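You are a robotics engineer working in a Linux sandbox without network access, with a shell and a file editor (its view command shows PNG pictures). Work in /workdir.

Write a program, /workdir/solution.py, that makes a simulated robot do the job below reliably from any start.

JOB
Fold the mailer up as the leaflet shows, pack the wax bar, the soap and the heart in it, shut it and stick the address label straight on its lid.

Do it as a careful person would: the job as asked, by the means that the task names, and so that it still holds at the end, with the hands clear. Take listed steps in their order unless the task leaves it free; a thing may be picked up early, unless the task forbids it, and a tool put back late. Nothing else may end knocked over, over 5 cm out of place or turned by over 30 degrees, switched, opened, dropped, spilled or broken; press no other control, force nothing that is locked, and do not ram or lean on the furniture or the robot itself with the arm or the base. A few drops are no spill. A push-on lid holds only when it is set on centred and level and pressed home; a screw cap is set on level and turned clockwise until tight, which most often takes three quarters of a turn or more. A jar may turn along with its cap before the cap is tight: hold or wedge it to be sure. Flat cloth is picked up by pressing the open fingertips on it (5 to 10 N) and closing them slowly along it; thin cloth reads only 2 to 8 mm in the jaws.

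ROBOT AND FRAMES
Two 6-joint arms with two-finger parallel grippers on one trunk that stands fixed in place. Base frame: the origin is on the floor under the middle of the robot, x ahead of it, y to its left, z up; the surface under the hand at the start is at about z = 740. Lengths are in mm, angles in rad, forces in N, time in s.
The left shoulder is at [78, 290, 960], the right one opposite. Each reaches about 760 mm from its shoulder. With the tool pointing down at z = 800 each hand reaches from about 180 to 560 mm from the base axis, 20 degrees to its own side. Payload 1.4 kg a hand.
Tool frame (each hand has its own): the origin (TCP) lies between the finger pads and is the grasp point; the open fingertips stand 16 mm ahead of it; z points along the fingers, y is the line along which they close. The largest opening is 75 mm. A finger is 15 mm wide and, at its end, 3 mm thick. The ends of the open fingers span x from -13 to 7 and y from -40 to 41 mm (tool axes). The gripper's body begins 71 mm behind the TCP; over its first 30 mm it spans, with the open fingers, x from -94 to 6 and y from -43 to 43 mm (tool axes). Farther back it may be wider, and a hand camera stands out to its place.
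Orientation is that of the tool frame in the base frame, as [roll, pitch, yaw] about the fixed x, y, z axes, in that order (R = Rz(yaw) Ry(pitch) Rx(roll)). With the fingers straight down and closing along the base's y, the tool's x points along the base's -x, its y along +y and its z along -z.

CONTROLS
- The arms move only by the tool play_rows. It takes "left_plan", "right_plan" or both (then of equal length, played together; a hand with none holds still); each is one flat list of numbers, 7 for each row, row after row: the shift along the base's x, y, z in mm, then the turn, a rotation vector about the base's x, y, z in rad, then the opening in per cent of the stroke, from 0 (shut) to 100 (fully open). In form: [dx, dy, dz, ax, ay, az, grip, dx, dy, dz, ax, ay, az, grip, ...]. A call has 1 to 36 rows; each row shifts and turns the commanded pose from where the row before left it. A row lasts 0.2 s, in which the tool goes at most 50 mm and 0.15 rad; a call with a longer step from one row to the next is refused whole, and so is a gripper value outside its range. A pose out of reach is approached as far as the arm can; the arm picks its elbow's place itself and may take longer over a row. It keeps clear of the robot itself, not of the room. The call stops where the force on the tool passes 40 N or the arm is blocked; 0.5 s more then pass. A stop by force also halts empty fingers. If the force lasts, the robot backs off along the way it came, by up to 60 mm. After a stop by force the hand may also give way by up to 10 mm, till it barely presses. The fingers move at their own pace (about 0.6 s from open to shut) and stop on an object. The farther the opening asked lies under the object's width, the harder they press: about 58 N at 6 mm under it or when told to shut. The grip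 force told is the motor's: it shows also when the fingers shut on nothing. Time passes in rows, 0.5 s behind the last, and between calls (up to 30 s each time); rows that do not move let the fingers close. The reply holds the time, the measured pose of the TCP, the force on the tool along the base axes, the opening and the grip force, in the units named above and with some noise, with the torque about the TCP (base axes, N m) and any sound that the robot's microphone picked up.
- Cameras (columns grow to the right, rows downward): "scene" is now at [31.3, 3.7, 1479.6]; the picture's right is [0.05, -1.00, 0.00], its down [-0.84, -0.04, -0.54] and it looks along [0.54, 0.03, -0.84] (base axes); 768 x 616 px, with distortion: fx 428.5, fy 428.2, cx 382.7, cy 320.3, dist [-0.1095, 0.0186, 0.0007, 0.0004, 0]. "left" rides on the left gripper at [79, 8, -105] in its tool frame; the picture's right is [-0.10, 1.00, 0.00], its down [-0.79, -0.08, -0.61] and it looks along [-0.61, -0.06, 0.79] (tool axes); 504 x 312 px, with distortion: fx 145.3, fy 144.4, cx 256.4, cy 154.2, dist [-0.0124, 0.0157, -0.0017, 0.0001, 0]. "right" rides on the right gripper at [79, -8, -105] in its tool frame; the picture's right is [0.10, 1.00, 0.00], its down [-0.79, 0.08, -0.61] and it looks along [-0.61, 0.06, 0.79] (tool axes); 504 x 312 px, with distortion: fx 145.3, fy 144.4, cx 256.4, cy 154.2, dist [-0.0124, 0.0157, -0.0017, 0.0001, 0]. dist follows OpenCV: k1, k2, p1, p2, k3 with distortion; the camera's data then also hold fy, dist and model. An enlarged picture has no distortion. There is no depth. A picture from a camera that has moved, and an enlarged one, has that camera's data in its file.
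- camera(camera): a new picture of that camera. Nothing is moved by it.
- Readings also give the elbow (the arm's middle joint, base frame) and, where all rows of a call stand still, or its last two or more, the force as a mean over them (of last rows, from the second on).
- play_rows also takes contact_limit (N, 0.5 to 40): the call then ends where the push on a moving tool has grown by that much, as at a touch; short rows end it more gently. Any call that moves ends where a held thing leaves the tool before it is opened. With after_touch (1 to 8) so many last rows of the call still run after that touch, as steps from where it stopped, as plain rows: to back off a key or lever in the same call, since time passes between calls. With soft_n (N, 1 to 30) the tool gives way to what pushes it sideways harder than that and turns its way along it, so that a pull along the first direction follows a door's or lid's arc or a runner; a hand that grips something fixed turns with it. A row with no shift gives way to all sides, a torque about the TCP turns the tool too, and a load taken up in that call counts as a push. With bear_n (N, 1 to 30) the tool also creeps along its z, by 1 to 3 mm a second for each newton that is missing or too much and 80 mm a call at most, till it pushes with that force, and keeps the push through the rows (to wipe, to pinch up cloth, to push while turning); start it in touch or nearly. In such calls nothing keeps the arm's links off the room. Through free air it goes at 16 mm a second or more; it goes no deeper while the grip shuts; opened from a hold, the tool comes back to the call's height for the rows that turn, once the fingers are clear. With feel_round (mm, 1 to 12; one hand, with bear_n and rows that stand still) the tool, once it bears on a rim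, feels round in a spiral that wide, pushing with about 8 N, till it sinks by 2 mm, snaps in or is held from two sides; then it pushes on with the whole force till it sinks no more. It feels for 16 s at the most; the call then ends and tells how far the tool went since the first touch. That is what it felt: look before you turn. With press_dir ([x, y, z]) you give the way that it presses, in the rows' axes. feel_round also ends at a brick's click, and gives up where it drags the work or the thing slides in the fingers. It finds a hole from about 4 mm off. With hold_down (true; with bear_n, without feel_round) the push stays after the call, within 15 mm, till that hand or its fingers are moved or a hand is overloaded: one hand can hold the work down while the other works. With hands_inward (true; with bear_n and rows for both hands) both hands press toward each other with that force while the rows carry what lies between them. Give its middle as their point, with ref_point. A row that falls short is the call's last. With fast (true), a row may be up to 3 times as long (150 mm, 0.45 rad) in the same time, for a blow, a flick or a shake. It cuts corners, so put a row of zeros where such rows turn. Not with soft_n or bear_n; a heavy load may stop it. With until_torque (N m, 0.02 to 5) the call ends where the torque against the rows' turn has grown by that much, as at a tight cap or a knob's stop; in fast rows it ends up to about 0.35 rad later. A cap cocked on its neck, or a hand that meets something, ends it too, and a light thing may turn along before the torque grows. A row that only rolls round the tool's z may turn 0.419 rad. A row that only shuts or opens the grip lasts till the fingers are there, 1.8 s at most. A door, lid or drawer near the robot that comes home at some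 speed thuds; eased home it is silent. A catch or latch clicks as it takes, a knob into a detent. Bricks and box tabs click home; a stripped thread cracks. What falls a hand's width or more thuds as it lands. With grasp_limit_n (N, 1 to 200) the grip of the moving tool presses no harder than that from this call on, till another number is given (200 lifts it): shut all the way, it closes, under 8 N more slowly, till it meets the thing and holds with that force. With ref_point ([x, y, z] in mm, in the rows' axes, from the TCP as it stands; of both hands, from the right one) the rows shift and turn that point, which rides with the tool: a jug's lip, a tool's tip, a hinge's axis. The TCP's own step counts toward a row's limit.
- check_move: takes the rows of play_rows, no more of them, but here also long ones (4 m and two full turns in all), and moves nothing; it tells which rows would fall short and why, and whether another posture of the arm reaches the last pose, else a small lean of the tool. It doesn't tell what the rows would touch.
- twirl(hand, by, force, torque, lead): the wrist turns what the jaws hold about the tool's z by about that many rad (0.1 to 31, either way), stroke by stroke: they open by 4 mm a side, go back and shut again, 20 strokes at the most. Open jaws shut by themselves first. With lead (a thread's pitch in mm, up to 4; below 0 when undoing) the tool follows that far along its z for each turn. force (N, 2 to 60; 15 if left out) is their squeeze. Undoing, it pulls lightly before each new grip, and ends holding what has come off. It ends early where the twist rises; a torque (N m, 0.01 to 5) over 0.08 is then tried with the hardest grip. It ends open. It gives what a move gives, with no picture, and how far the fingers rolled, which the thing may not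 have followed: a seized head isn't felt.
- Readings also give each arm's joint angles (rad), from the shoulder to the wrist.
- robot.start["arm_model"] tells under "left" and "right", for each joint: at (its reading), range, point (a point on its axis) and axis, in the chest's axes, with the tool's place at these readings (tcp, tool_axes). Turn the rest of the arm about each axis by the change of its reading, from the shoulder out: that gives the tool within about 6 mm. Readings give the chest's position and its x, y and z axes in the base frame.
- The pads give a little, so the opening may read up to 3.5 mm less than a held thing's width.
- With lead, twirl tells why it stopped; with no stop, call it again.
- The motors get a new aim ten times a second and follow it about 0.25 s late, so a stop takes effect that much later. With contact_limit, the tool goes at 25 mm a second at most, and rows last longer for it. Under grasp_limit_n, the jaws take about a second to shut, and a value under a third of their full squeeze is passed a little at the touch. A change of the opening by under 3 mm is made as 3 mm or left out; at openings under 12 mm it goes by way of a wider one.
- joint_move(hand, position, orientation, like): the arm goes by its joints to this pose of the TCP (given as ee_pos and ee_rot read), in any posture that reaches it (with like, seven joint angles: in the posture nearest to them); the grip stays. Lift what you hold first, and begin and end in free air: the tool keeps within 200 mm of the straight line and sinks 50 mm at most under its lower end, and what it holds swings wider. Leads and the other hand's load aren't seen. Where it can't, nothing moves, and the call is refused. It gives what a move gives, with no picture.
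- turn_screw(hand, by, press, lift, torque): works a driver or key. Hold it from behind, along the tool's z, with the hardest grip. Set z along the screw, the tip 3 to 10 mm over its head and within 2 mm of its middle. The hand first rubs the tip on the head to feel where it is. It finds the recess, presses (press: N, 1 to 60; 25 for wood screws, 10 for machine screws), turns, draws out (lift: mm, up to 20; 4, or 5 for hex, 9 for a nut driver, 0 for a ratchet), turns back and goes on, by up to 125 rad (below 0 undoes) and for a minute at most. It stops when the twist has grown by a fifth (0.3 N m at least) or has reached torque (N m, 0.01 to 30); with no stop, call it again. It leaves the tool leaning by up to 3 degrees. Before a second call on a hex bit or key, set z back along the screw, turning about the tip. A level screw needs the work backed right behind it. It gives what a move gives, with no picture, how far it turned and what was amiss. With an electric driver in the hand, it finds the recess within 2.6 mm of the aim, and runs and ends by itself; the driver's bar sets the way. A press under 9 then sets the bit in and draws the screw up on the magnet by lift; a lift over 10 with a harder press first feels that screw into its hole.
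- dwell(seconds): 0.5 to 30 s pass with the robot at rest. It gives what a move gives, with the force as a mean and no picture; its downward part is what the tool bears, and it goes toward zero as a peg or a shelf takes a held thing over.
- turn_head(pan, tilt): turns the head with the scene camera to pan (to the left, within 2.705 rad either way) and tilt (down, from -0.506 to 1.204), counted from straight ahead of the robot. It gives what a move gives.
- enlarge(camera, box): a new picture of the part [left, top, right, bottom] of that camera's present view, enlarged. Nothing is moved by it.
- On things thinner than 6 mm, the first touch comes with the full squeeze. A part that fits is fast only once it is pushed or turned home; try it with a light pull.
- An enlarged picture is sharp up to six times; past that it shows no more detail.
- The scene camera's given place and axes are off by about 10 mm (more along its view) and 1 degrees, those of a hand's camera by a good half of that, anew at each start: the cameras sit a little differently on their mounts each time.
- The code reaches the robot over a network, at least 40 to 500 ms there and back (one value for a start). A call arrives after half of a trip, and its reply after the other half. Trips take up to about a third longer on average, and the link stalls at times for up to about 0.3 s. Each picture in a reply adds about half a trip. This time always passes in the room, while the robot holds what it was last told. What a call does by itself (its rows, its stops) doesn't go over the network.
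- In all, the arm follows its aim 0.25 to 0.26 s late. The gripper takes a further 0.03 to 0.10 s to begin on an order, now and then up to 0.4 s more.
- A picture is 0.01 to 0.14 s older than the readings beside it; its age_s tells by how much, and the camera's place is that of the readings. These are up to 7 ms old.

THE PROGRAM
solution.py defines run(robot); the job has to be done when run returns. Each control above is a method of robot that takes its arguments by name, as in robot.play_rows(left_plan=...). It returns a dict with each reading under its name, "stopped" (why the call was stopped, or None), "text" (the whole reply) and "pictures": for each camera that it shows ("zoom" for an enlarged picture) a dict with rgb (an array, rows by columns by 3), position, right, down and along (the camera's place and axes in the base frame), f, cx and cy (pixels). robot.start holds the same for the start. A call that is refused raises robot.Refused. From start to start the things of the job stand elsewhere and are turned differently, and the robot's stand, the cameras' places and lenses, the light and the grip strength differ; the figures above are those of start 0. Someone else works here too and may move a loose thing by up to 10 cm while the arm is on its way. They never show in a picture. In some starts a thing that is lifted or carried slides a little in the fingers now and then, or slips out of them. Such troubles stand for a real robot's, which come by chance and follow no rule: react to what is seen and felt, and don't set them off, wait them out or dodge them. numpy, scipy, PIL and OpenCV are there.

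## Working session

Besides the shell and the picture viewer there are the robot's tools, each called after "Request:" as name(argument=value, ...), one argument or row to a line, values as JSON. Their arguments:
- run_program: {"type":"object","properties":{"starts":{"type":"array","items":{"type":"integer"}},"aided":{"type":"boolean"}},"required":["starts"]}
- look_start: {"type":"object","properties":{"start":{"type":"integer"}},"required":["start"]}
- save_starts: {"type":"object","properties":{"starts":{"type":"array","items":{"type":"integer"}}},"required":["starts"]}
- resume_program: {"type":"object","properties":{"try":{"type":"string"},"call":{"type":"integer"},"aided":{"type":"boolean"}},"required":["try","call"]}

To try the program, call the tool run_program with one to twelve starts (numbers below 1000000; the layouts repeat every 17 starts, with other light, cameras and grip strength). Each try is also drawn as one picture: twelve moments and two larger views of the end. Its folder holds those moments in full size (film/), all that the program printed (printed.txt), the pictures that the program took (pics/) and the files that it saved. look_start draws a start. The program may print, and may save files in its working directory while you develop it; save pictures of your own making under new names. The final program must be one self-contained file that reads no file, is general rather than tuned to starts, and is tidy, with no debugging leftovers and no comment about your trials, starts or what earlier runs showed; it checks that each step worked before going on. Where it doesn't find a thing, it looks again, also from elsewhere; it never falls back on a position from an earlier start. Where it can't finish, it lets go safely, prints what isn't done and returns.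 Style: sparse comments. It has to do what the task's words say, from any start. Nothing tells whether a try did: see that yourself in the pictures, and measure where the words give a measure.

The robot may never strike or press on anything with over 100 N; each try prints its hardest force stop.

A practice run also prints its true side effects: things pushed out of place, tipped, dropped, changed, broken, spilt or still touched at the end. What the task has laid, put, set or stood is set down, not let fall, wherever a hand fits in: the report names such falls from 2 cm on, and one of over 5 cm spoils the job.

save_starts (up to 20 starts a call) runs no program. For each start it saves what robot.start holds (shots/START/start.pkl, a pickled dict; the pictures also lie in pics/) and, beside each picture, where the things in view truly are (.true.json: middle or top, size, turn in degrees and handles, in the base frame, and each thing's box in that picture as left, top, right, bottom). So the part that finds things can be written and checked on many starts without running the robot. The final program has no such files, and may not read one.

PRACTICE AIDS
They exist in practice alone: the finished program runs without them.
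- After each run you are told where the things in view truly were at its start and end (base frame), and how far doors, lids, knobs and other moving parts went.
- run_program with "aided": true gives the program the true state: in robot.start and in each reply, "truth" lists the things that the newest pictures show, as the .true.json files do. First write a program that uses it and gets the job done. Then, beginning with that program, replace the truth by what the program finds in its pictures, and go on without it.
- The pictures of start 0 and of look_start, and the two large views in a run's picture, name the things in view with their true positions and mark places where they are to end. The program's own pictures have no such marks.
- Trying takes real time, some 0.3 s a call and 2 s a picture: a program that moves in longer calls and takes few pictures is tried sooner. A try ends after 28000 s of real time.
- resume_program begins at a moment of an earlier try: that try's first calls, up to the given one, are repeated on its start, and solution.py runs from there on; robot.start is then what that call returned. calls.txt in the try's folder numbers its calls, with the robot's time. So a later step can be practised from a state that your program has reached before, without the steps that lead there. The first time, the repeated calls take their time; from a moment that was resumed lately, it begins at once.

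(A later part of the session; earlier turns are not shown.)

View /workdir/pics/m0.png

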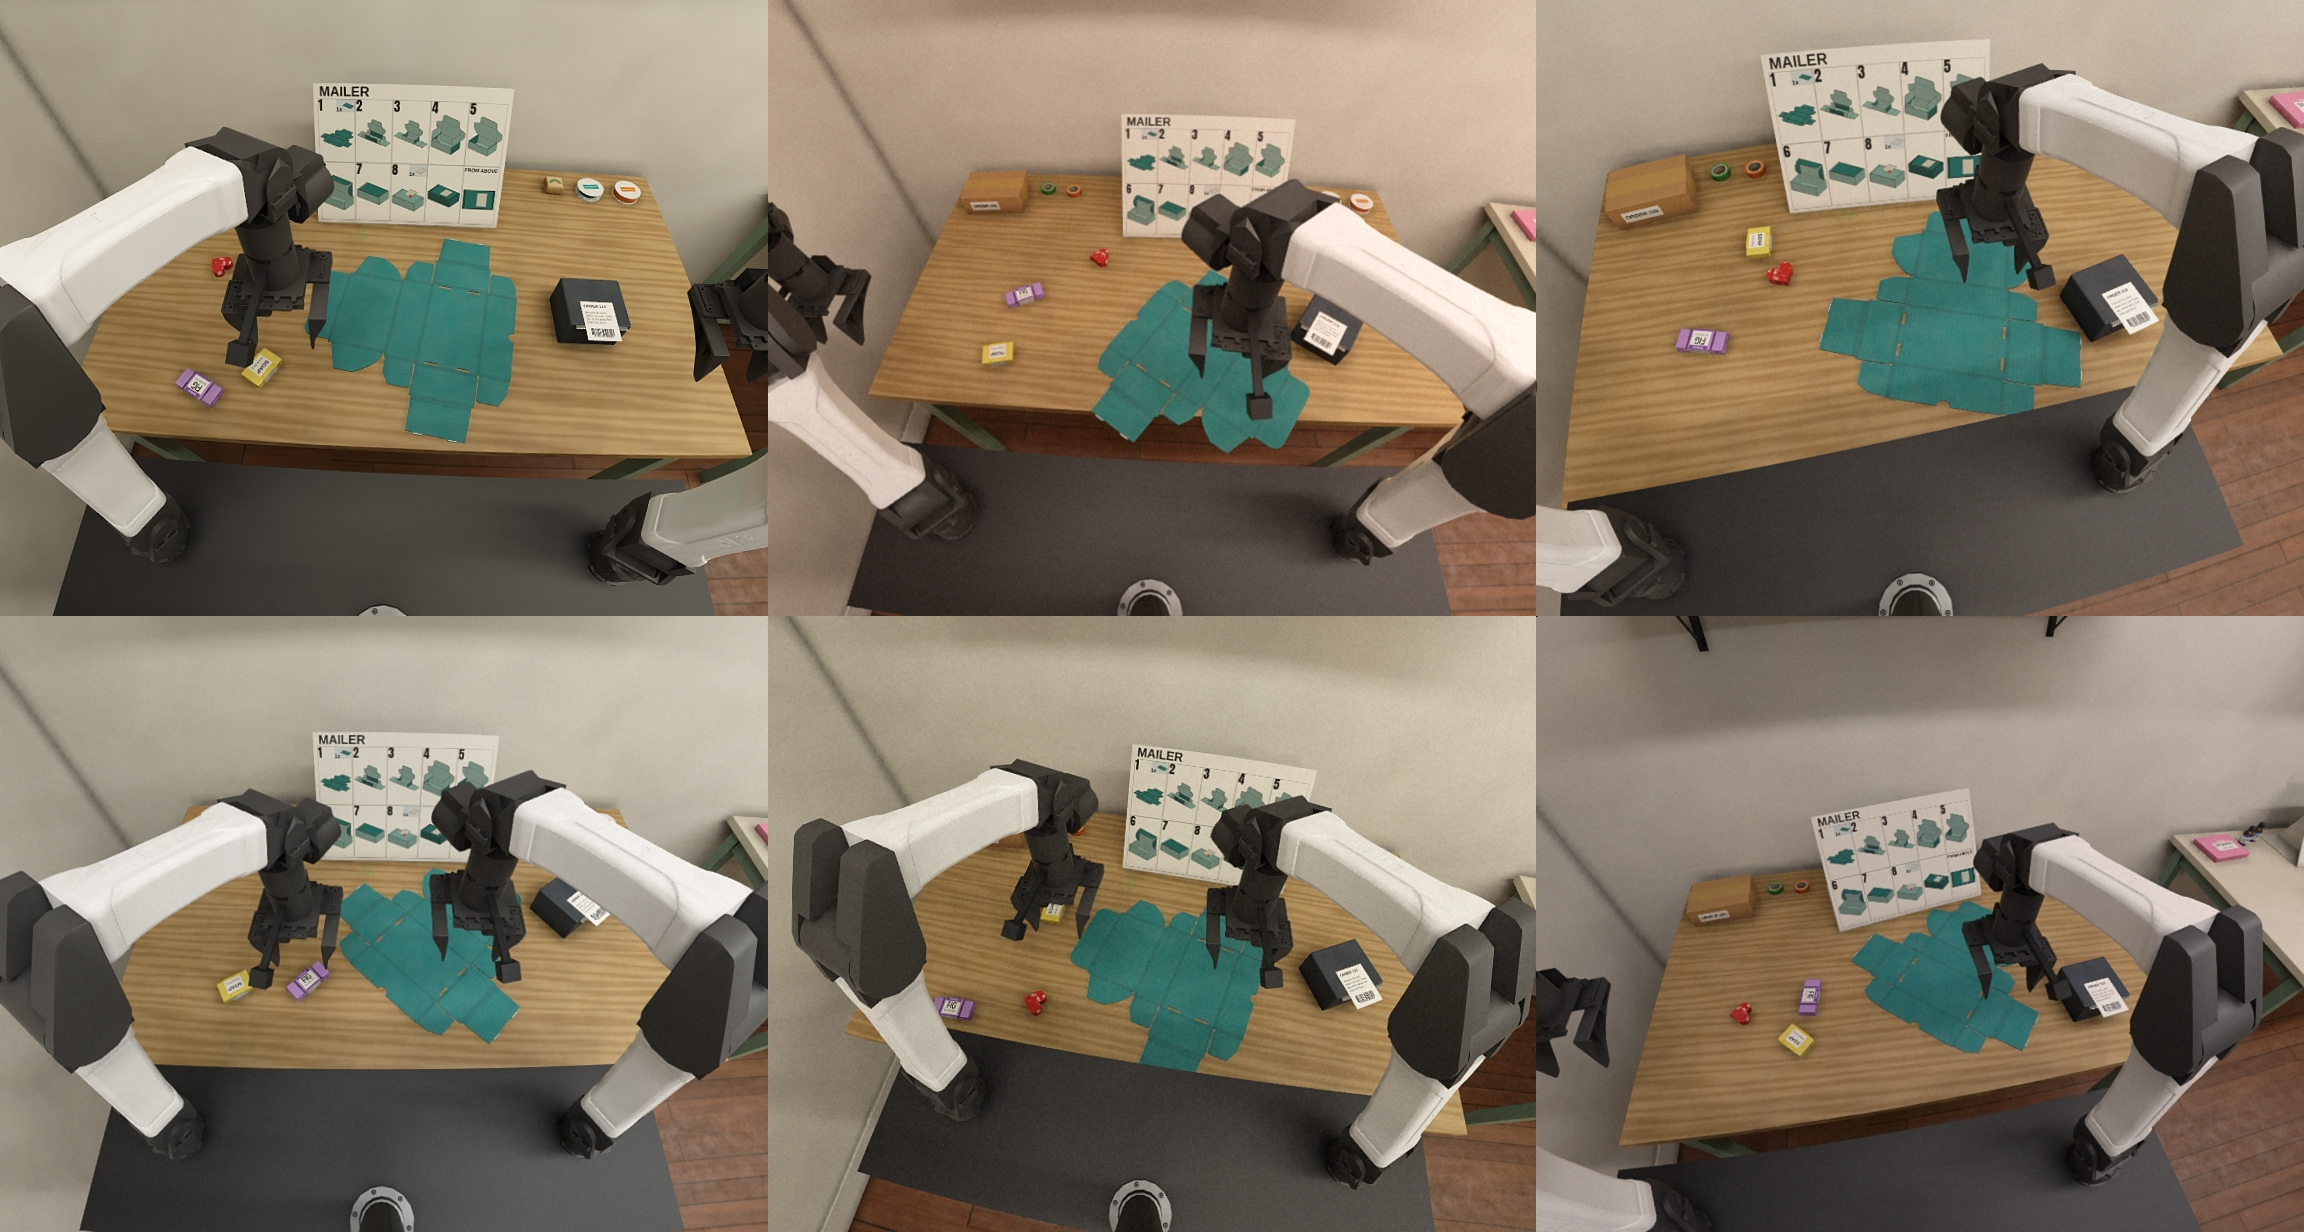

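View /workdir/pics/m6.png

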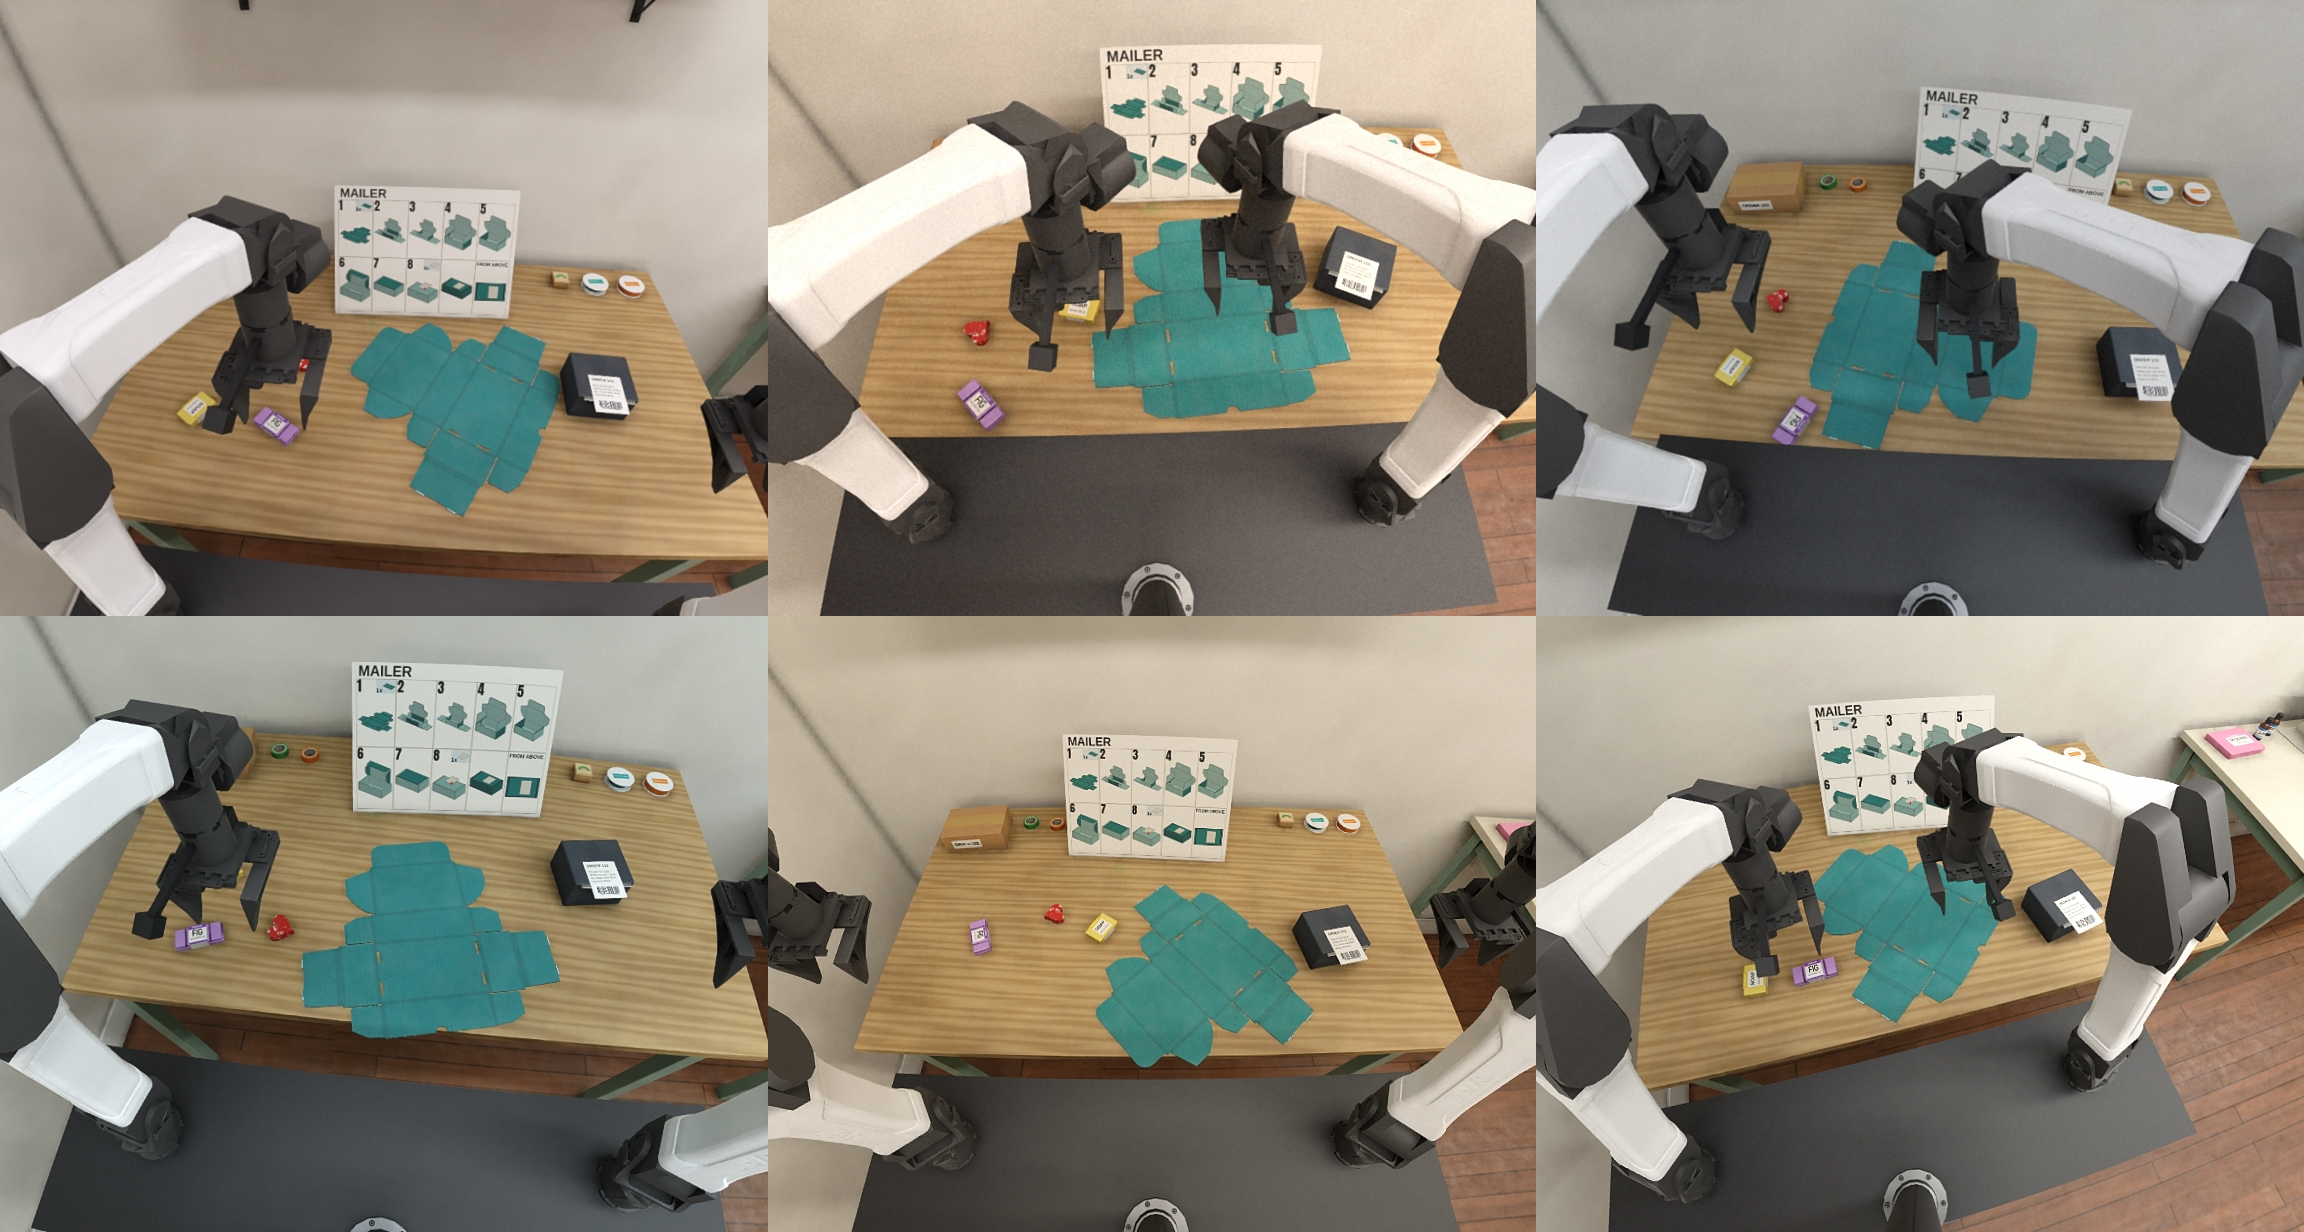

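View /workdir/pics/m12.png

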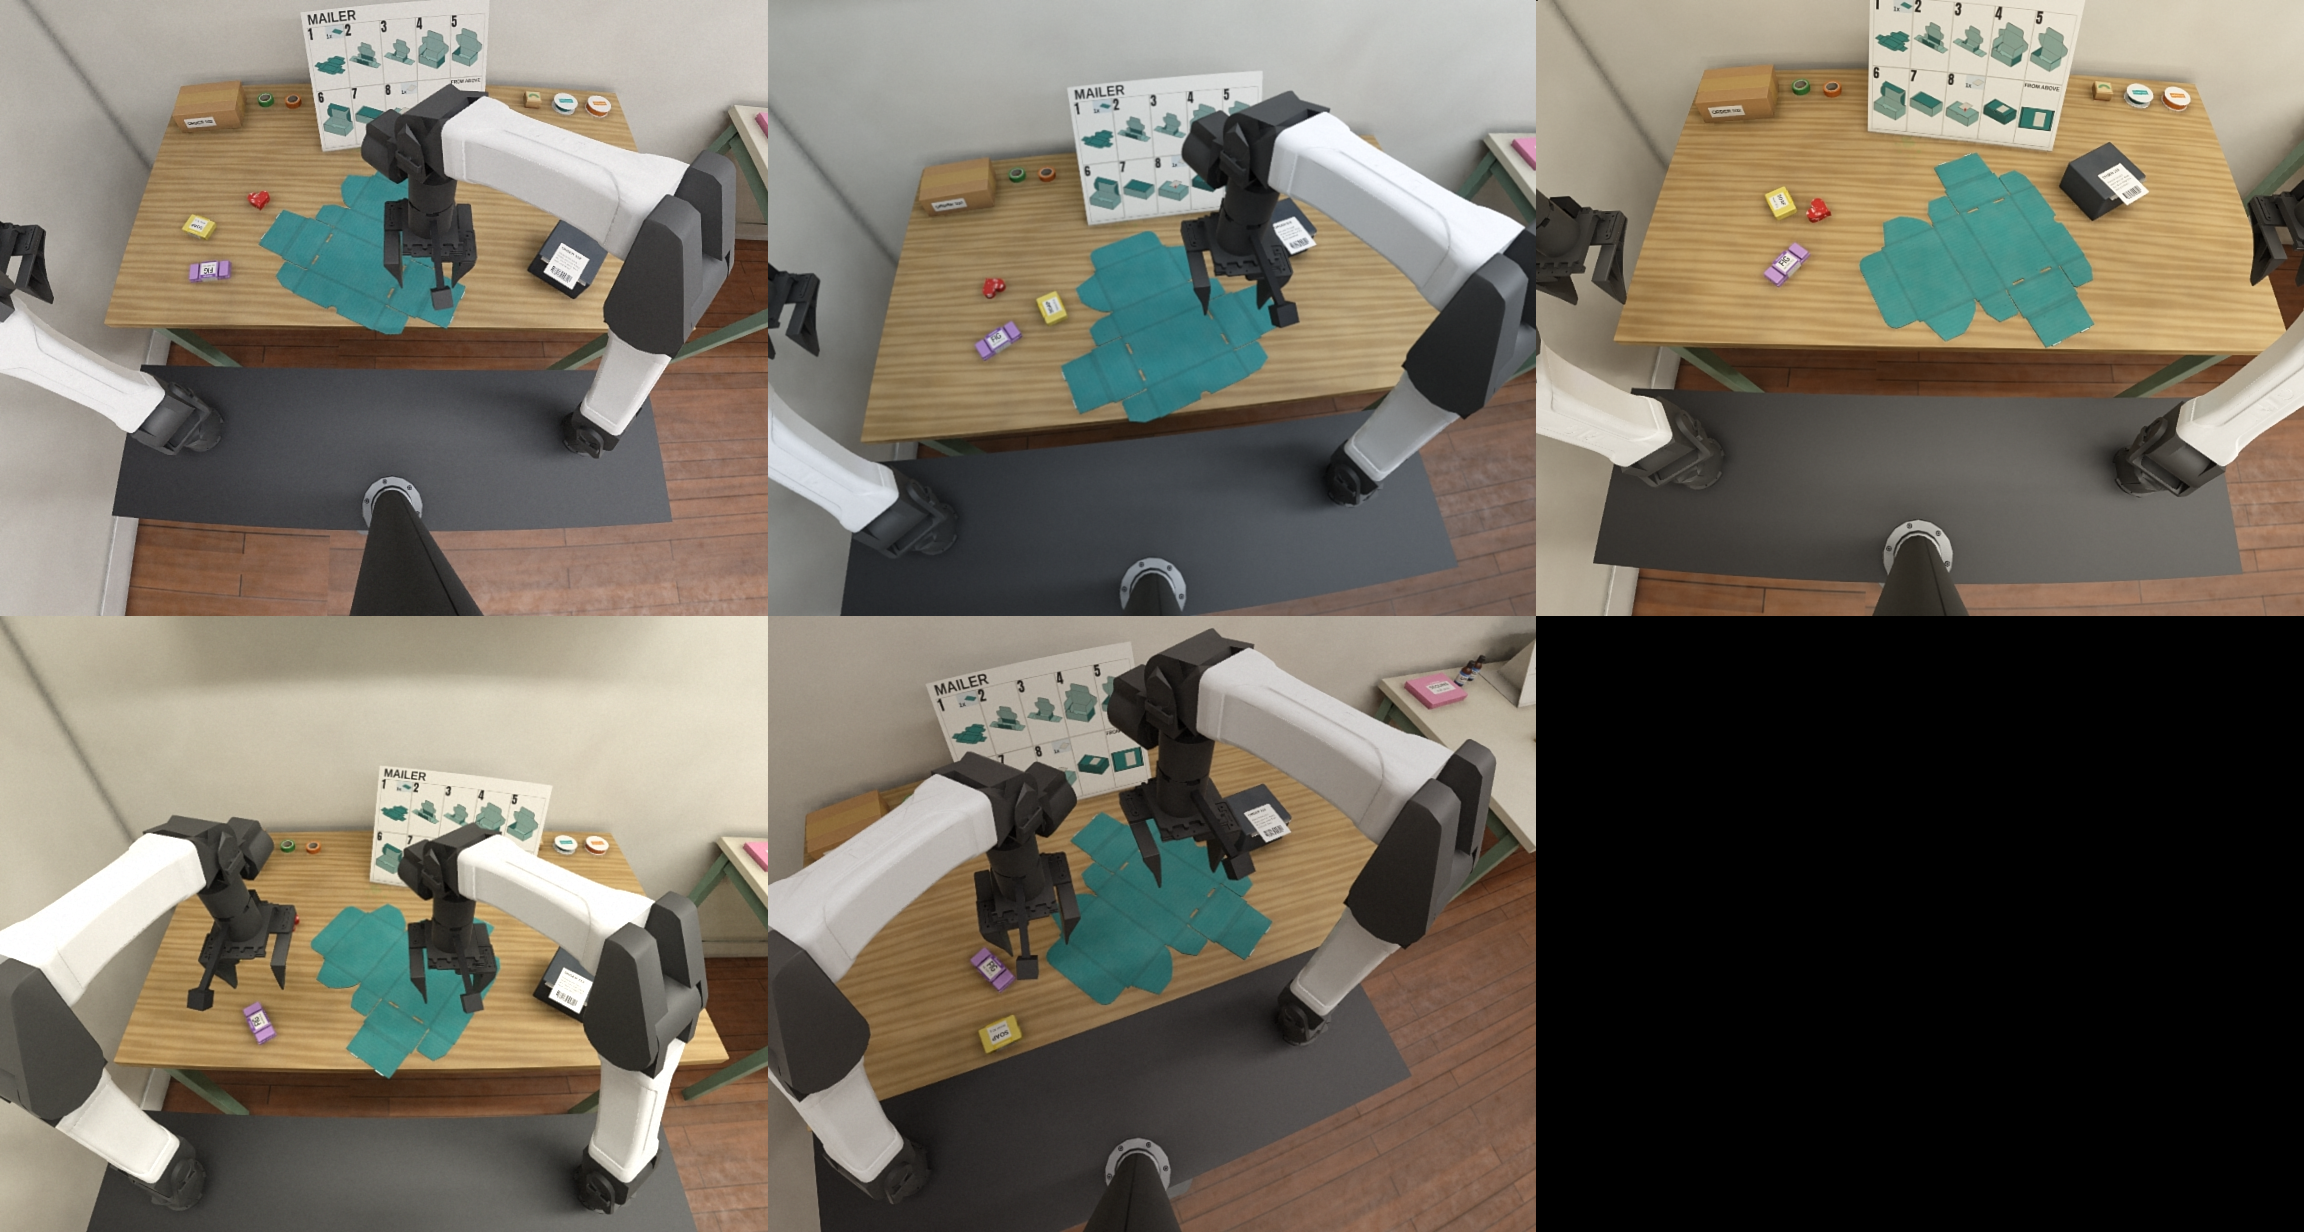

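```bash
cd /workdir; cat > solution.py <<'E'
def run(robot):
    for b in [[350,40,570,210],[350,75,460,140],[440,75,570,140],[350,130,460,200],[440,130,560,205],[290,210,570,430],[540,215,645,300],[160,280,310,350]]:
        r=robot.enlarge(camera='scene',box=b)
        print(r['text'])
        print({k:(v if k!='rgb' else v.shape) for k,v in r['pictures']['zoom'].items()})
    print(robot.start.get('truth'))
    print(dir(robot))
E
```

```text
(no output)
```

Request:
run_program(
  starts=[9],
  aided=true,
)

```text
start 9: the program ran to its end; ended at 2 s after 8 calls; force stops 0; side effects: none; picture: runs/002_start9/film.png
truly, at the start (base frame, mm): mailer middle [396.0, -48.0, 741.0], turned -78.0 degrees; wax bar middle [411.0, 388.0, 748.0], turned -70.0 degrees; mailer inside top [400.0, -48.0, 743.0], turned -78.0 degrees; soap middle [561.0, 380.0, 748.0], turned -51.0 degrees; heart middle [442.0, 232.0, 748.0], turned -10.0 degrees; address label middle [577.0, -362.0, 815.0], turned -81.0 degrees; mailer left inner wall middle [354.0, 146.0, 741.0], turned to 0.0 degrees (shut 90.0, open 0.0); mailer left wall top middle [361.0, 113.0, 741.0], turned to 0.0 degrees (shut 90.0, open 0.0); mailer left outer wall middle [368.0, 79.0, 741.0], turned to -0.0 degrees (shut 90.0, open 0.0); mailer left front ear middle [283.0, 51.0, 741.0], turned to -0.0 degrees (shut 90.0, open 0.0); mailer left back ear middle [457.0, 89.0, 741.0], turned to 0.0 degrees (shut 90.0, open 0.0); mailer right inner wall middle [438.0, -243.0, 741.0], turned to 0.0 degrees (shut 90.0, open 0.0); mailer right front ear middle [334.0, -186.0, 741.0], turned to -0.0 degrees (shut 90.0, open 0.0); mailer left lid wing middle [549.0, 97.0, 741.0], turned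 to 0.0 degrees (shut 90.0, open 0.0); mailer right wall top middle [430.0, -210.0, 741.0], turned to 0.0 degrees (shut 90.0, open 0.0); mailer right outer wall middle [423.0, -176.0, 741.0], turned to -0.0 degrees (shut 90.0, open 0.0)
truly, at the end (base frame, mm): mailer middle [396.0, -48.0, 741.0], turned -78.0 degrees; wax bar middle [411.0, 388.0, 748.0], turned -70.0 degrees; mailer inside top [400.0, -48.0, 743.0], turned -78.0 degrees; soap middle [561.0, 380.0, 748.0], turned -51.0 degrees; heart middle [442.0, 232.0, 748.0], turned -10.0 degrees; address label middle [577.0, -362.0, 815.0], turned -81.0 degrees; mailer left inner wall middle [354.0, 146.0, 741.0], turned to 0.0 degrees (shut 90.0, open 0.0); mailer left wall top middle [361.0, 113.0, 741.0], turned to 0.0 degrees (shut 90.0, open 0.0); mailer left outer wall middle [368.0, 79.0, 741.0], turned to -0.0 degrees (shut 90.0, open 0.0); mailer left front ear middle [283.0, 51.0, 741.0], turned to -0.0 degrees (shut 90.0, open 0.0); mailer left back ear middle [457.0, 89.0, 741.0], turned to 0.0 degrees (shut 90.0, open 0.0); mailer right inner wall middle [438.0, -243.0, 741.0], turned to 0.0 degrees (shut 90.0, open 0.0); mailer right front ear middle [334.0, -186.0, 741.0], turned to -0.0 degrees (shut 90.0, open 0.0); mailer left lid wing middle [549.0, 97.0, 741.0], turned to 0.0 degrees (shut 90.0, open 0.0); mailer right wall top middle [430.0, -210.0, 741.0], turned to 0.0 degrees (shut 90.0, open 0.0); mailer right outer wall middle [423.0, -176.0, 741.0], turned to -0.0 degrees (shut 90.0, open 0.0)
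truly, parts that move: mailer left inner wall turns from 90 (shut) to 0 (open) degrees: 0 at the start, 0 to 0 on the way, 0 at the end; mailer left wall top turns from 90 (shut) to 0 (open) degrees: 0 at the start, 0 to 0 on the way, 0 at the end; mailer left outer wall turns from 90 (shut) to 0 (open) degrees: -0 at the start, -0 to -0 on the way, -0 at the end; mailer left front ear turns from 90 (shut) to 0 (open) degrees: -0 at the start, -0 to -0 on the way, -0 at the end; mailer left back ear turns from 90 (shut) to 0 (open) degrees: 0 at the start, 0 to 0 on the way, 0 at the end; mailer right inner wall turns from 90 (shut) to 0 (open) degrees: 0 at the start, 0 to 0 on the way, 0 at the end; mailer right front ear turns from 90 (shut) to 0 (open) degrees: -0 at the start, -0 to -0 on the way, -0 at the end; mailer left lid wing turns from 90 (shut) to 0 (open) degrees: 0 at the start, 0 to 0 on the way, 0 at the end
t inner wall', 'centre': [354.0, 146.0, 741.0], 'handles': [[349.0, 169.0, 741.0]], 'moves': 'turns', 'axis': [0.98, 0.21, 0.0], 'pivot': [360.0, 116.0, 741.0], 'now': 0.0, 'shut_open': [90.0, 0.0]}, {'name': 'mailer left wall top', 'centre': [361.0, 113.0, 741.0], 'moves': 'turns', 'axis': [0.98, 0.21, 0.0], 'pivot': [362.0, 109.0, 741.0], 'now': 0.0, 'shut_open': [90.0, 0.0]}, {'name': 'mailer left outer wall', 'centre': [368.0, 79.0, 741.0], 'moves': 'turns', 'axis': [0.98, 0.21, 0.0], 'pivot': [375.0, 48.0, 741.0], 'now': -0.0, 'shut_open': [90.0, 0.0]}, {'name': 'mailer left front ear', 'centre': [283.0, 51.0, 741.0], 'handles': [[283.0, 72.0, 741.0]], 'moves': 'turns', 'axis': [0.98, 0.21, 0.0], 'pivot': [287.0, 25.0, 741.0], 'now': -0.0, 'shut_open': [90.0, 0.0]}, {'name': 'mailer left back ear', 'centre': [457.0, 89.0, 741.0], 'handles': [[449.0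, 108.0, 741.0]], 'moves': 'turns', 'axis': [0.98, 0.21, 0.0], 'pivot': [465.0, 63.0, 741.0], 'now': 0.0, 'shut_open': [90.0, 0.0]}, {'name': 'mailer right inner wall', 'centre': [438.0, -243.0, 741.0], 'handles': [[442.0, -266.0, 741.0]], 'moves': 'turns', 'axis': [-0.98, -0.21, 0.0], 'pivot': [431.0, -213.0, 741.0], 'now': 0.0, 'shut_open': [90.0, 0.0]}, {'name': 'mailer right front ear', 'centre': [334.0, -186.0, 741.0], 'handles': [[342.0, -205.0, 741.0]], 'moves': 'turns', 'axis': [-0.98, -0.21, 0.0], 'pivot': [326.0, -160.0, 741.0], 'now': -0.0, 'shut_open': [90.0, 0.0]}, {'name': 'mailer left lid wing', 'centre': [549.0, 97.0, 741.0], 'handles': [[556.0, 122.0, 741.0]], 'moves': 'turns', 'axis': [0.98, 0.21, 0.0], 'pivot': [551.0, 74.0, 741.0], 'now': 0.0, 'shut_open': [90.0, 0.0]}, {'name': 'mailer right wall top', 'centre': [430.0, -210.0, 741.0], 'moves': 'turns', 'axis': [-0.98, -0.21, 0.0], 'pivot': [430.0, -206.0, 741.0], 'now': 0.0, 'shut_open': [90.0, 0.0]}, {'name': 'mailer right outer wall', 'centre': [423.0, -176.0, 741.0], 'moves': 'turns', 'axis': [-0.98, -0.21, 0.0], 'pivot': [416.0, -145.0, 741.0], 'now': -0.0, 'shut_open': [90.0, 0.0]}]
['Refused', '__class__', '__delattr__', '__dict__', '__dir__', '__doc__', '__eq__', '__firstlineno__', '__format__', '__ge__', '__getattr__', '__getattribute__', '__getstate__', '__gt__', '__hash__', '__init__', '__init_subclass__', '__le__', '__lt__', '__module__', '__ne__', '__new__', '__reduce__', '__reduce_ex__', '__repr__', '__setattr__', '__sizeof__', '__static_attributes__', '__str__', '__subclasshook__', '__weakref__', '_answer', '_n', 'start']
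```

```bash
cd /workdir; ls -R runs/002_start9 | head -60; head -c 1500 runs/002_start9/printed.txt; cat runs/002_start9/calls.txt
```

```text
runs/002_start9:
calls.txt
film
film.png
pics
printed.txt
solution.py

runs/002_start9/film:
00_0s.png
01_0s.png
02_0s.png
03_0s.png
04_0s.png
05_0s.png
06_2s.png
07_2s.png
08_2s.png
09_2s.png
10_2s.png
11_2s.png

runs/002_start9/pics:
000_left.json
000_left.png
000_right.json
000_right.png
000_scene.json
000_scene.png
001_zoom.json
001_zoom.png
002_zoom.json
002_zoom.png
003_zoom.json
003_zoom.png
004_zoom.json
004_zoom.png
005_zoom.json
005_zoom.png
006_zoom.json
006_zoom.png
007_zoom.json
007_zoom.png
008_zoom.json
008_zoom.png
3.27 times; it has an f, cx and cy of its own
{'position': array([  28.5,    6.5, 1477.1]), 'right': array([ 0.0865, -0.9963,  0.    ]), 'down': array([-0.8589, -0.0746, -0.5067]), 'along': array([ 0.5048,  0.0438, -0.8622]), 'f': 1487.6, 'cx': 113.7, 'cy': 978.0, 'age_s': 0.023, 'rgb': (614, 768, 3)}
6.74 times; it has an f, cx and cy of its own
{'position': array([  28.5,    6.5, 1477.1]), 'right': array([ 0.0865, -0.9963,  0.    ]), 'down': array([-0.8589, -0.0746, -0.5067]), 'along': array([ 0.5048,  0.0438, -0.8622]), 'f': 3063.8, 'cx': 228.1, 'cy': 1784.1, 'age_s': 0.036, 'rgb': (614, 768, 3)}
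5.53 times; it has an f, cx and cy of its own
{'position': array([  28.5,    6.5, 1477.1]), 'right': array([ 0.0865, -0.9963,  0.    ]), 'down': array([-0.8589, -0.0746, -0.5067]), 'along': array([ 0.5048,  0.0438, -0.8622]), 'f': 2513.4, 'cx': -322.6, 'cy': 1531.3, 'age_s': 0.051, 'rgb': (614, 768, 3)}
6.83 times; it has an f, cx and cy of its own
{'position': array([  28.5,    6.5, 1477.1]), 'right': array([ 0.0865, -0.9963,  0.    ]), 'down': array([-0.8589, -0.0746, -0.5067]), 'along': array([ 0.5048,  0.0438, -0.8622]), 'f': 3106.0, 'cx': 227.9, 'cy': 1387.0, 'age_s': 0.044, 'rgb': (614, 768, 3)}
6.09 times; it has an f, cx and cy of its own
{'position': array([  28.5,    6.5, 1477.1]), 'right': array([ 0.0865, -0.9963,  0.    ]), 'down': array([-0.8589, -0.0746, -0.5067]), 'along': array([ 0.5048,  0.0438, -0.8622]), 'f': 2769.9, 'cx': -351.9, 'cy': 1263.7, 'age_s': 0.026, '1 0.1 s enlarge
2 0.4 s enlarge
3 0.6 s enlarge
4 0.9 s enlarge
5 1.1 s enlarge
6 1.4 s enlarge
7 1.7 s enlarge
8 1.9 s enlarge
```

View /workdir/runs/002_start9/pics/002_zoom.png

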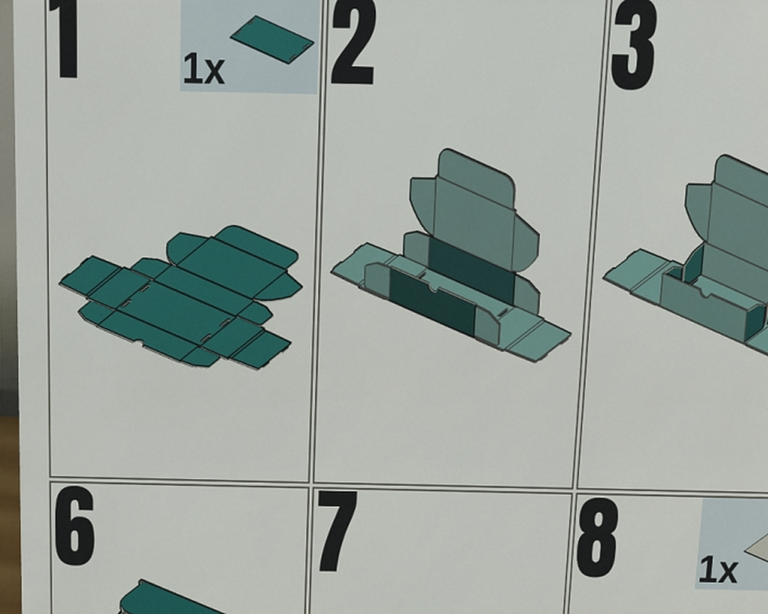

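View /workdir/runs/002_start9/pics/003_zoom.png

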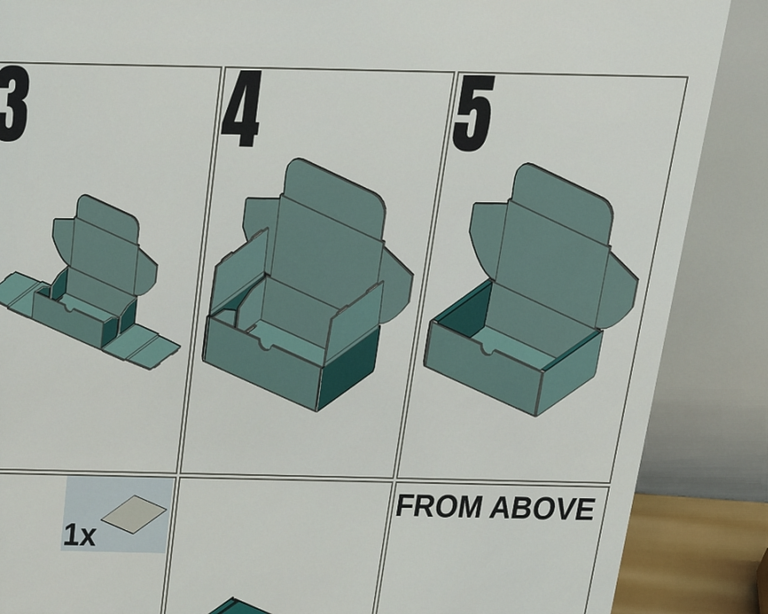

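View /workdir/runs/002_start9/pics/004_zoom.png

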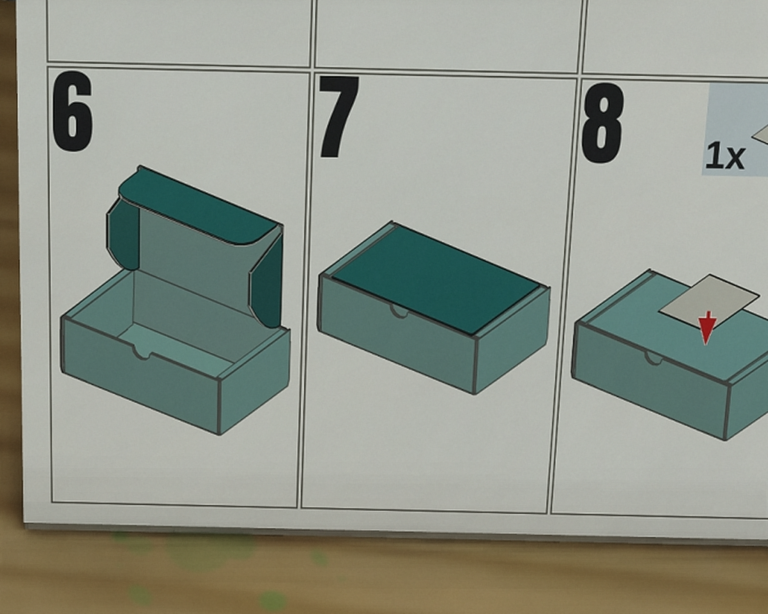

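View /workdir/runs/002_start9/pics/005_zoom.png

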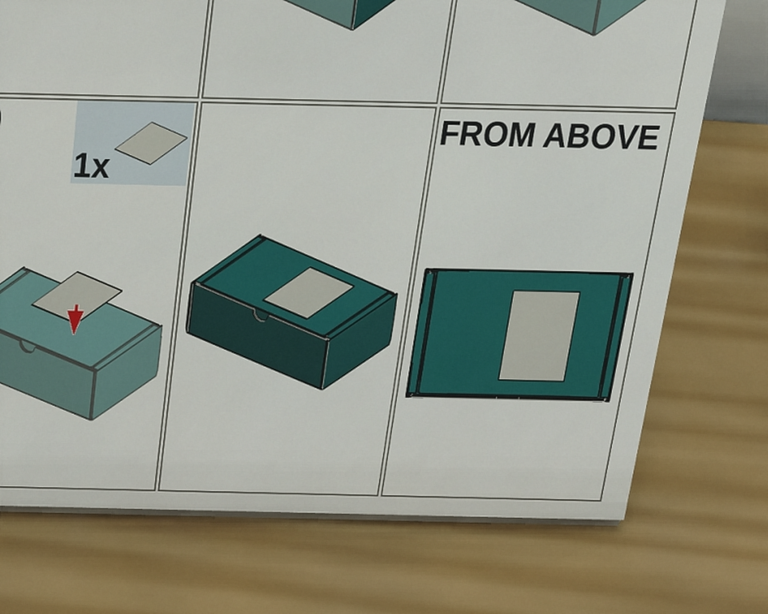

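View /workdir/runs/002_start9/pics/006_zoom.png

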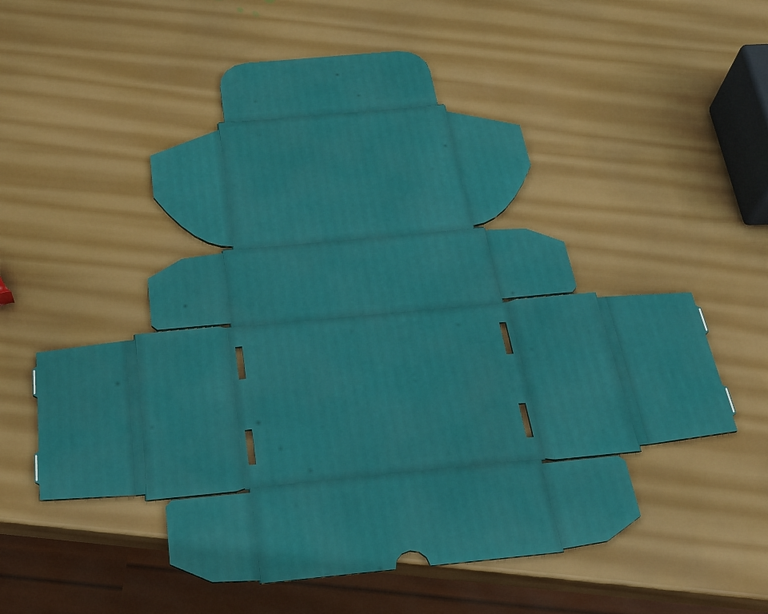

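View /workdir/runs/002_start9/pics/007_zoom.png

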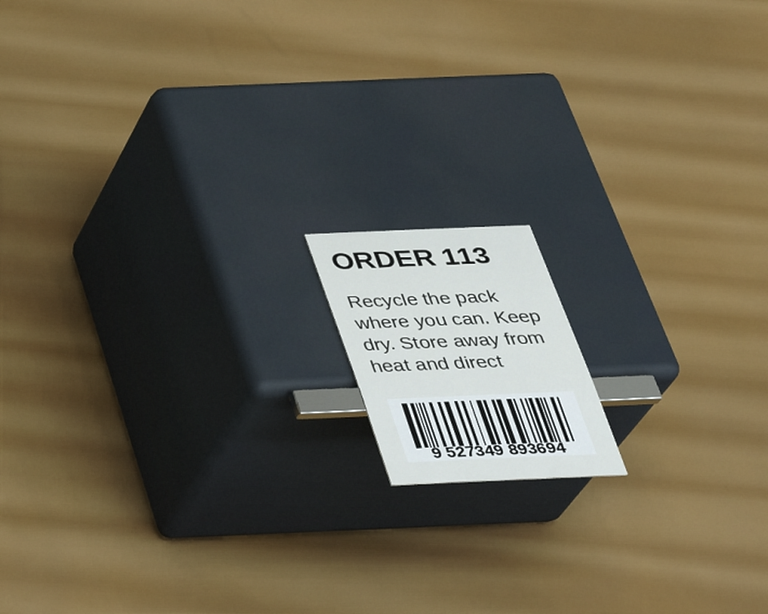

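```bash
cd /workdir; python3 -c "
import pkgutil; print([m.name for m in pkgutil.iter_modules() if 'site-packages' in str(m.module_finder)])
import cv2,scipy,numpy; print(cv2.__version__,scipy.__version__,numpy.__version__)"; which gcc g++ cc clang
python3 - <<'E'
import pickle,numpy as np
from scipy.spatial.transform import Rotation as Ro
np.set_printoptions(precision=2,suppress=True,linewidth=150)
def zero(m,q):
    at=np.array(m['at']);P=np.array(m['point'],float);A=np.array(m['axis'],float);t=np.array(m['tcp']);R=np.array(m['tool_axes']).T
    for j in range(7):
        if j==2: continue
        Q=Ro.from_rotvec(A[j]/np.linalg.norm(A[j])*(q[j]-at[j])).as_matrix()
        for k in range(j+1,7):
            P[k]=P[j]+Q@(P[k]-P[j]);A[k]=Q@A[k]
        t=P[j]+Q@(t-P[j]);R=Q@R
    return P,A,t,R
for i in [0,1,5,12]:
    s=pickle.load(open(f'shots/{i}/start.pkl','rb'))
    for h in ['left','right']:
        P,A,t,R=zero(s['arm_model'][h],[0,0,0,np.pi/2,np.pi/2,np.pi/2,0])
        if i==0: print(h,P,A,t,R,sep='\n')
        else: print(h,P[-1],t,R[:,2],s['chest position'])
    c=s['pictures']; print(i,s['head pan, tilt'],c['scene']['position'],c['scene']['f'],c['scene']['dist'],c['left']['f'],c['left']['cx'],c['left']['dist'],c['right']['f'])
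E
```

```text
['OpenGL', 'PIL', 'absl', 'etils', 'fsspec', 'glfw', 'importlib_resources', 'mujoco', 'numpy', 'scipy', 'typing_extensions', 'zipp']
4.12.0 1.16.1 2.3.5
left
[[ 60.   300.   -40.9 ]
 [ 79.96 299.98   0.  ]
 [ 79.96 299.98   0.  ]
 [ 80.03 300.   264.04]
 [325.02 300.   324.  ]
 [364.45 300.   250.03]
 [325.   299.95 214.7 ]]
[[ 0.  0. -1.]
 [ 0.  1.  0.]
 [ 0.  0.  0.]
 [ 0.  1.  0.]
 [ 0.  1.  0.]
 [ 1. -0. -0.]
 [ 0.  0.  1.]]
[281.05 299.95  83.75]
[[-1. -0. -0.]
 [-0.  1. -0.]
 [ 0. -0. -1.]]
right
[[  60.   -300.    -40.9 ]
 [  79.96 -299.95    0.  ]
 [  79.96 -299.95    0.  ]
 [  80.04 -300.    263.99]
 [ 325.05 -300.02  323.94]
 [ 364.55 -300.04  250.01]
 [ 325.02 -300.07  214.63]]
[[ 0.  0.  1.]
 [ 0.  1.  0.]
 [ 0.  0.  0.]
 [ 0.  1. -0.]
 [ 0.  1. -0.]
 [-1.  0.  0.]
 [-0. -0. -1.]]
[ 281.08 -300.04   83.63]
[[-1.  0. -0.]
 [ 0.  1. -0.]
 [ 0. -0. -1.]]
0 [0.049, 1.005] [  31.3    3.7 1479.6] 428.5 [-0.11  0.02  0.    0.    0.  ] 145.3 256.4 [-0.01  0.02 -0.    0.    0.  ] 145.3
left [325.04 300.   214.75] [280.99 299.96  83.68] [ 0. -0. -1.] [0.1, 0.0, 960.0]
right [ 324.97 -299.94  214.76] [ 280.97 -299.96   83.69] [-0.  0. -1.] [0.1, 0.0, 960.0]
1 [0.037, 1.005] [  31.4    2.8 1479.7] 382.1 [-0.11  0.02  0.    0.    0.  ] 145.3 256.4 [-0.01  0.02 -0.    0.    0.  ] 145.3
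left [325.03 299.98 214.69] [280.95 299.97  83.71] [ 0. -0. -1.] [0.1, 0.1, 959.8]
right [ 325.05 -299.98  214.66] [ 281.02 -299.97   83.73] [ 0.  0. -1.] [0.1, 0.1, 959.8]
5 [-0.171, 0.885] [  38.7  -14.6 1489.5] 368.7 [-0.11  0.02  0.    0.    0.  ] 145.3 256.4 [-0.01  0.02 -0.    0.    0.  ] 145.3
left [324.99 299.97 214.71] [280.95 299.96  83.62] [ 0. -0. -1.] [0.0, -0.1, 960.0]
right [ 325.02 -299.93  214.71] [ 281.11 -300.02   83.71] [ 0.  0. -1.] [0.0, -0.1, 960.0]
12 [-0.002, 1.201] [  15.4   -0.2 1466.1] 375.4 [-0.11  0.02  0.    0.    0.  ] 145.3 256.4 [-0.01  0.02 -0.    0.    0.  ] 145.3which: no gcc in (/usr/local/sbin:/usr/local/bin:/usr/sbin:/usr/bin:/sbin:/bin)
which: no g++ in (/usr/local/sbin:/usr/local/bin:/usr/sbin:/usr/bin:/sbin:/bin)
which: no cc in (/usr/local/sbin:/usr/local/bin:/usr/sbin:/usr/bin:/sbin:/bin)
which: no clang in (/usr/local/sbin:/usr/local/bin:/usr/sbin:/usr/bin:/sbin:/bin)
```

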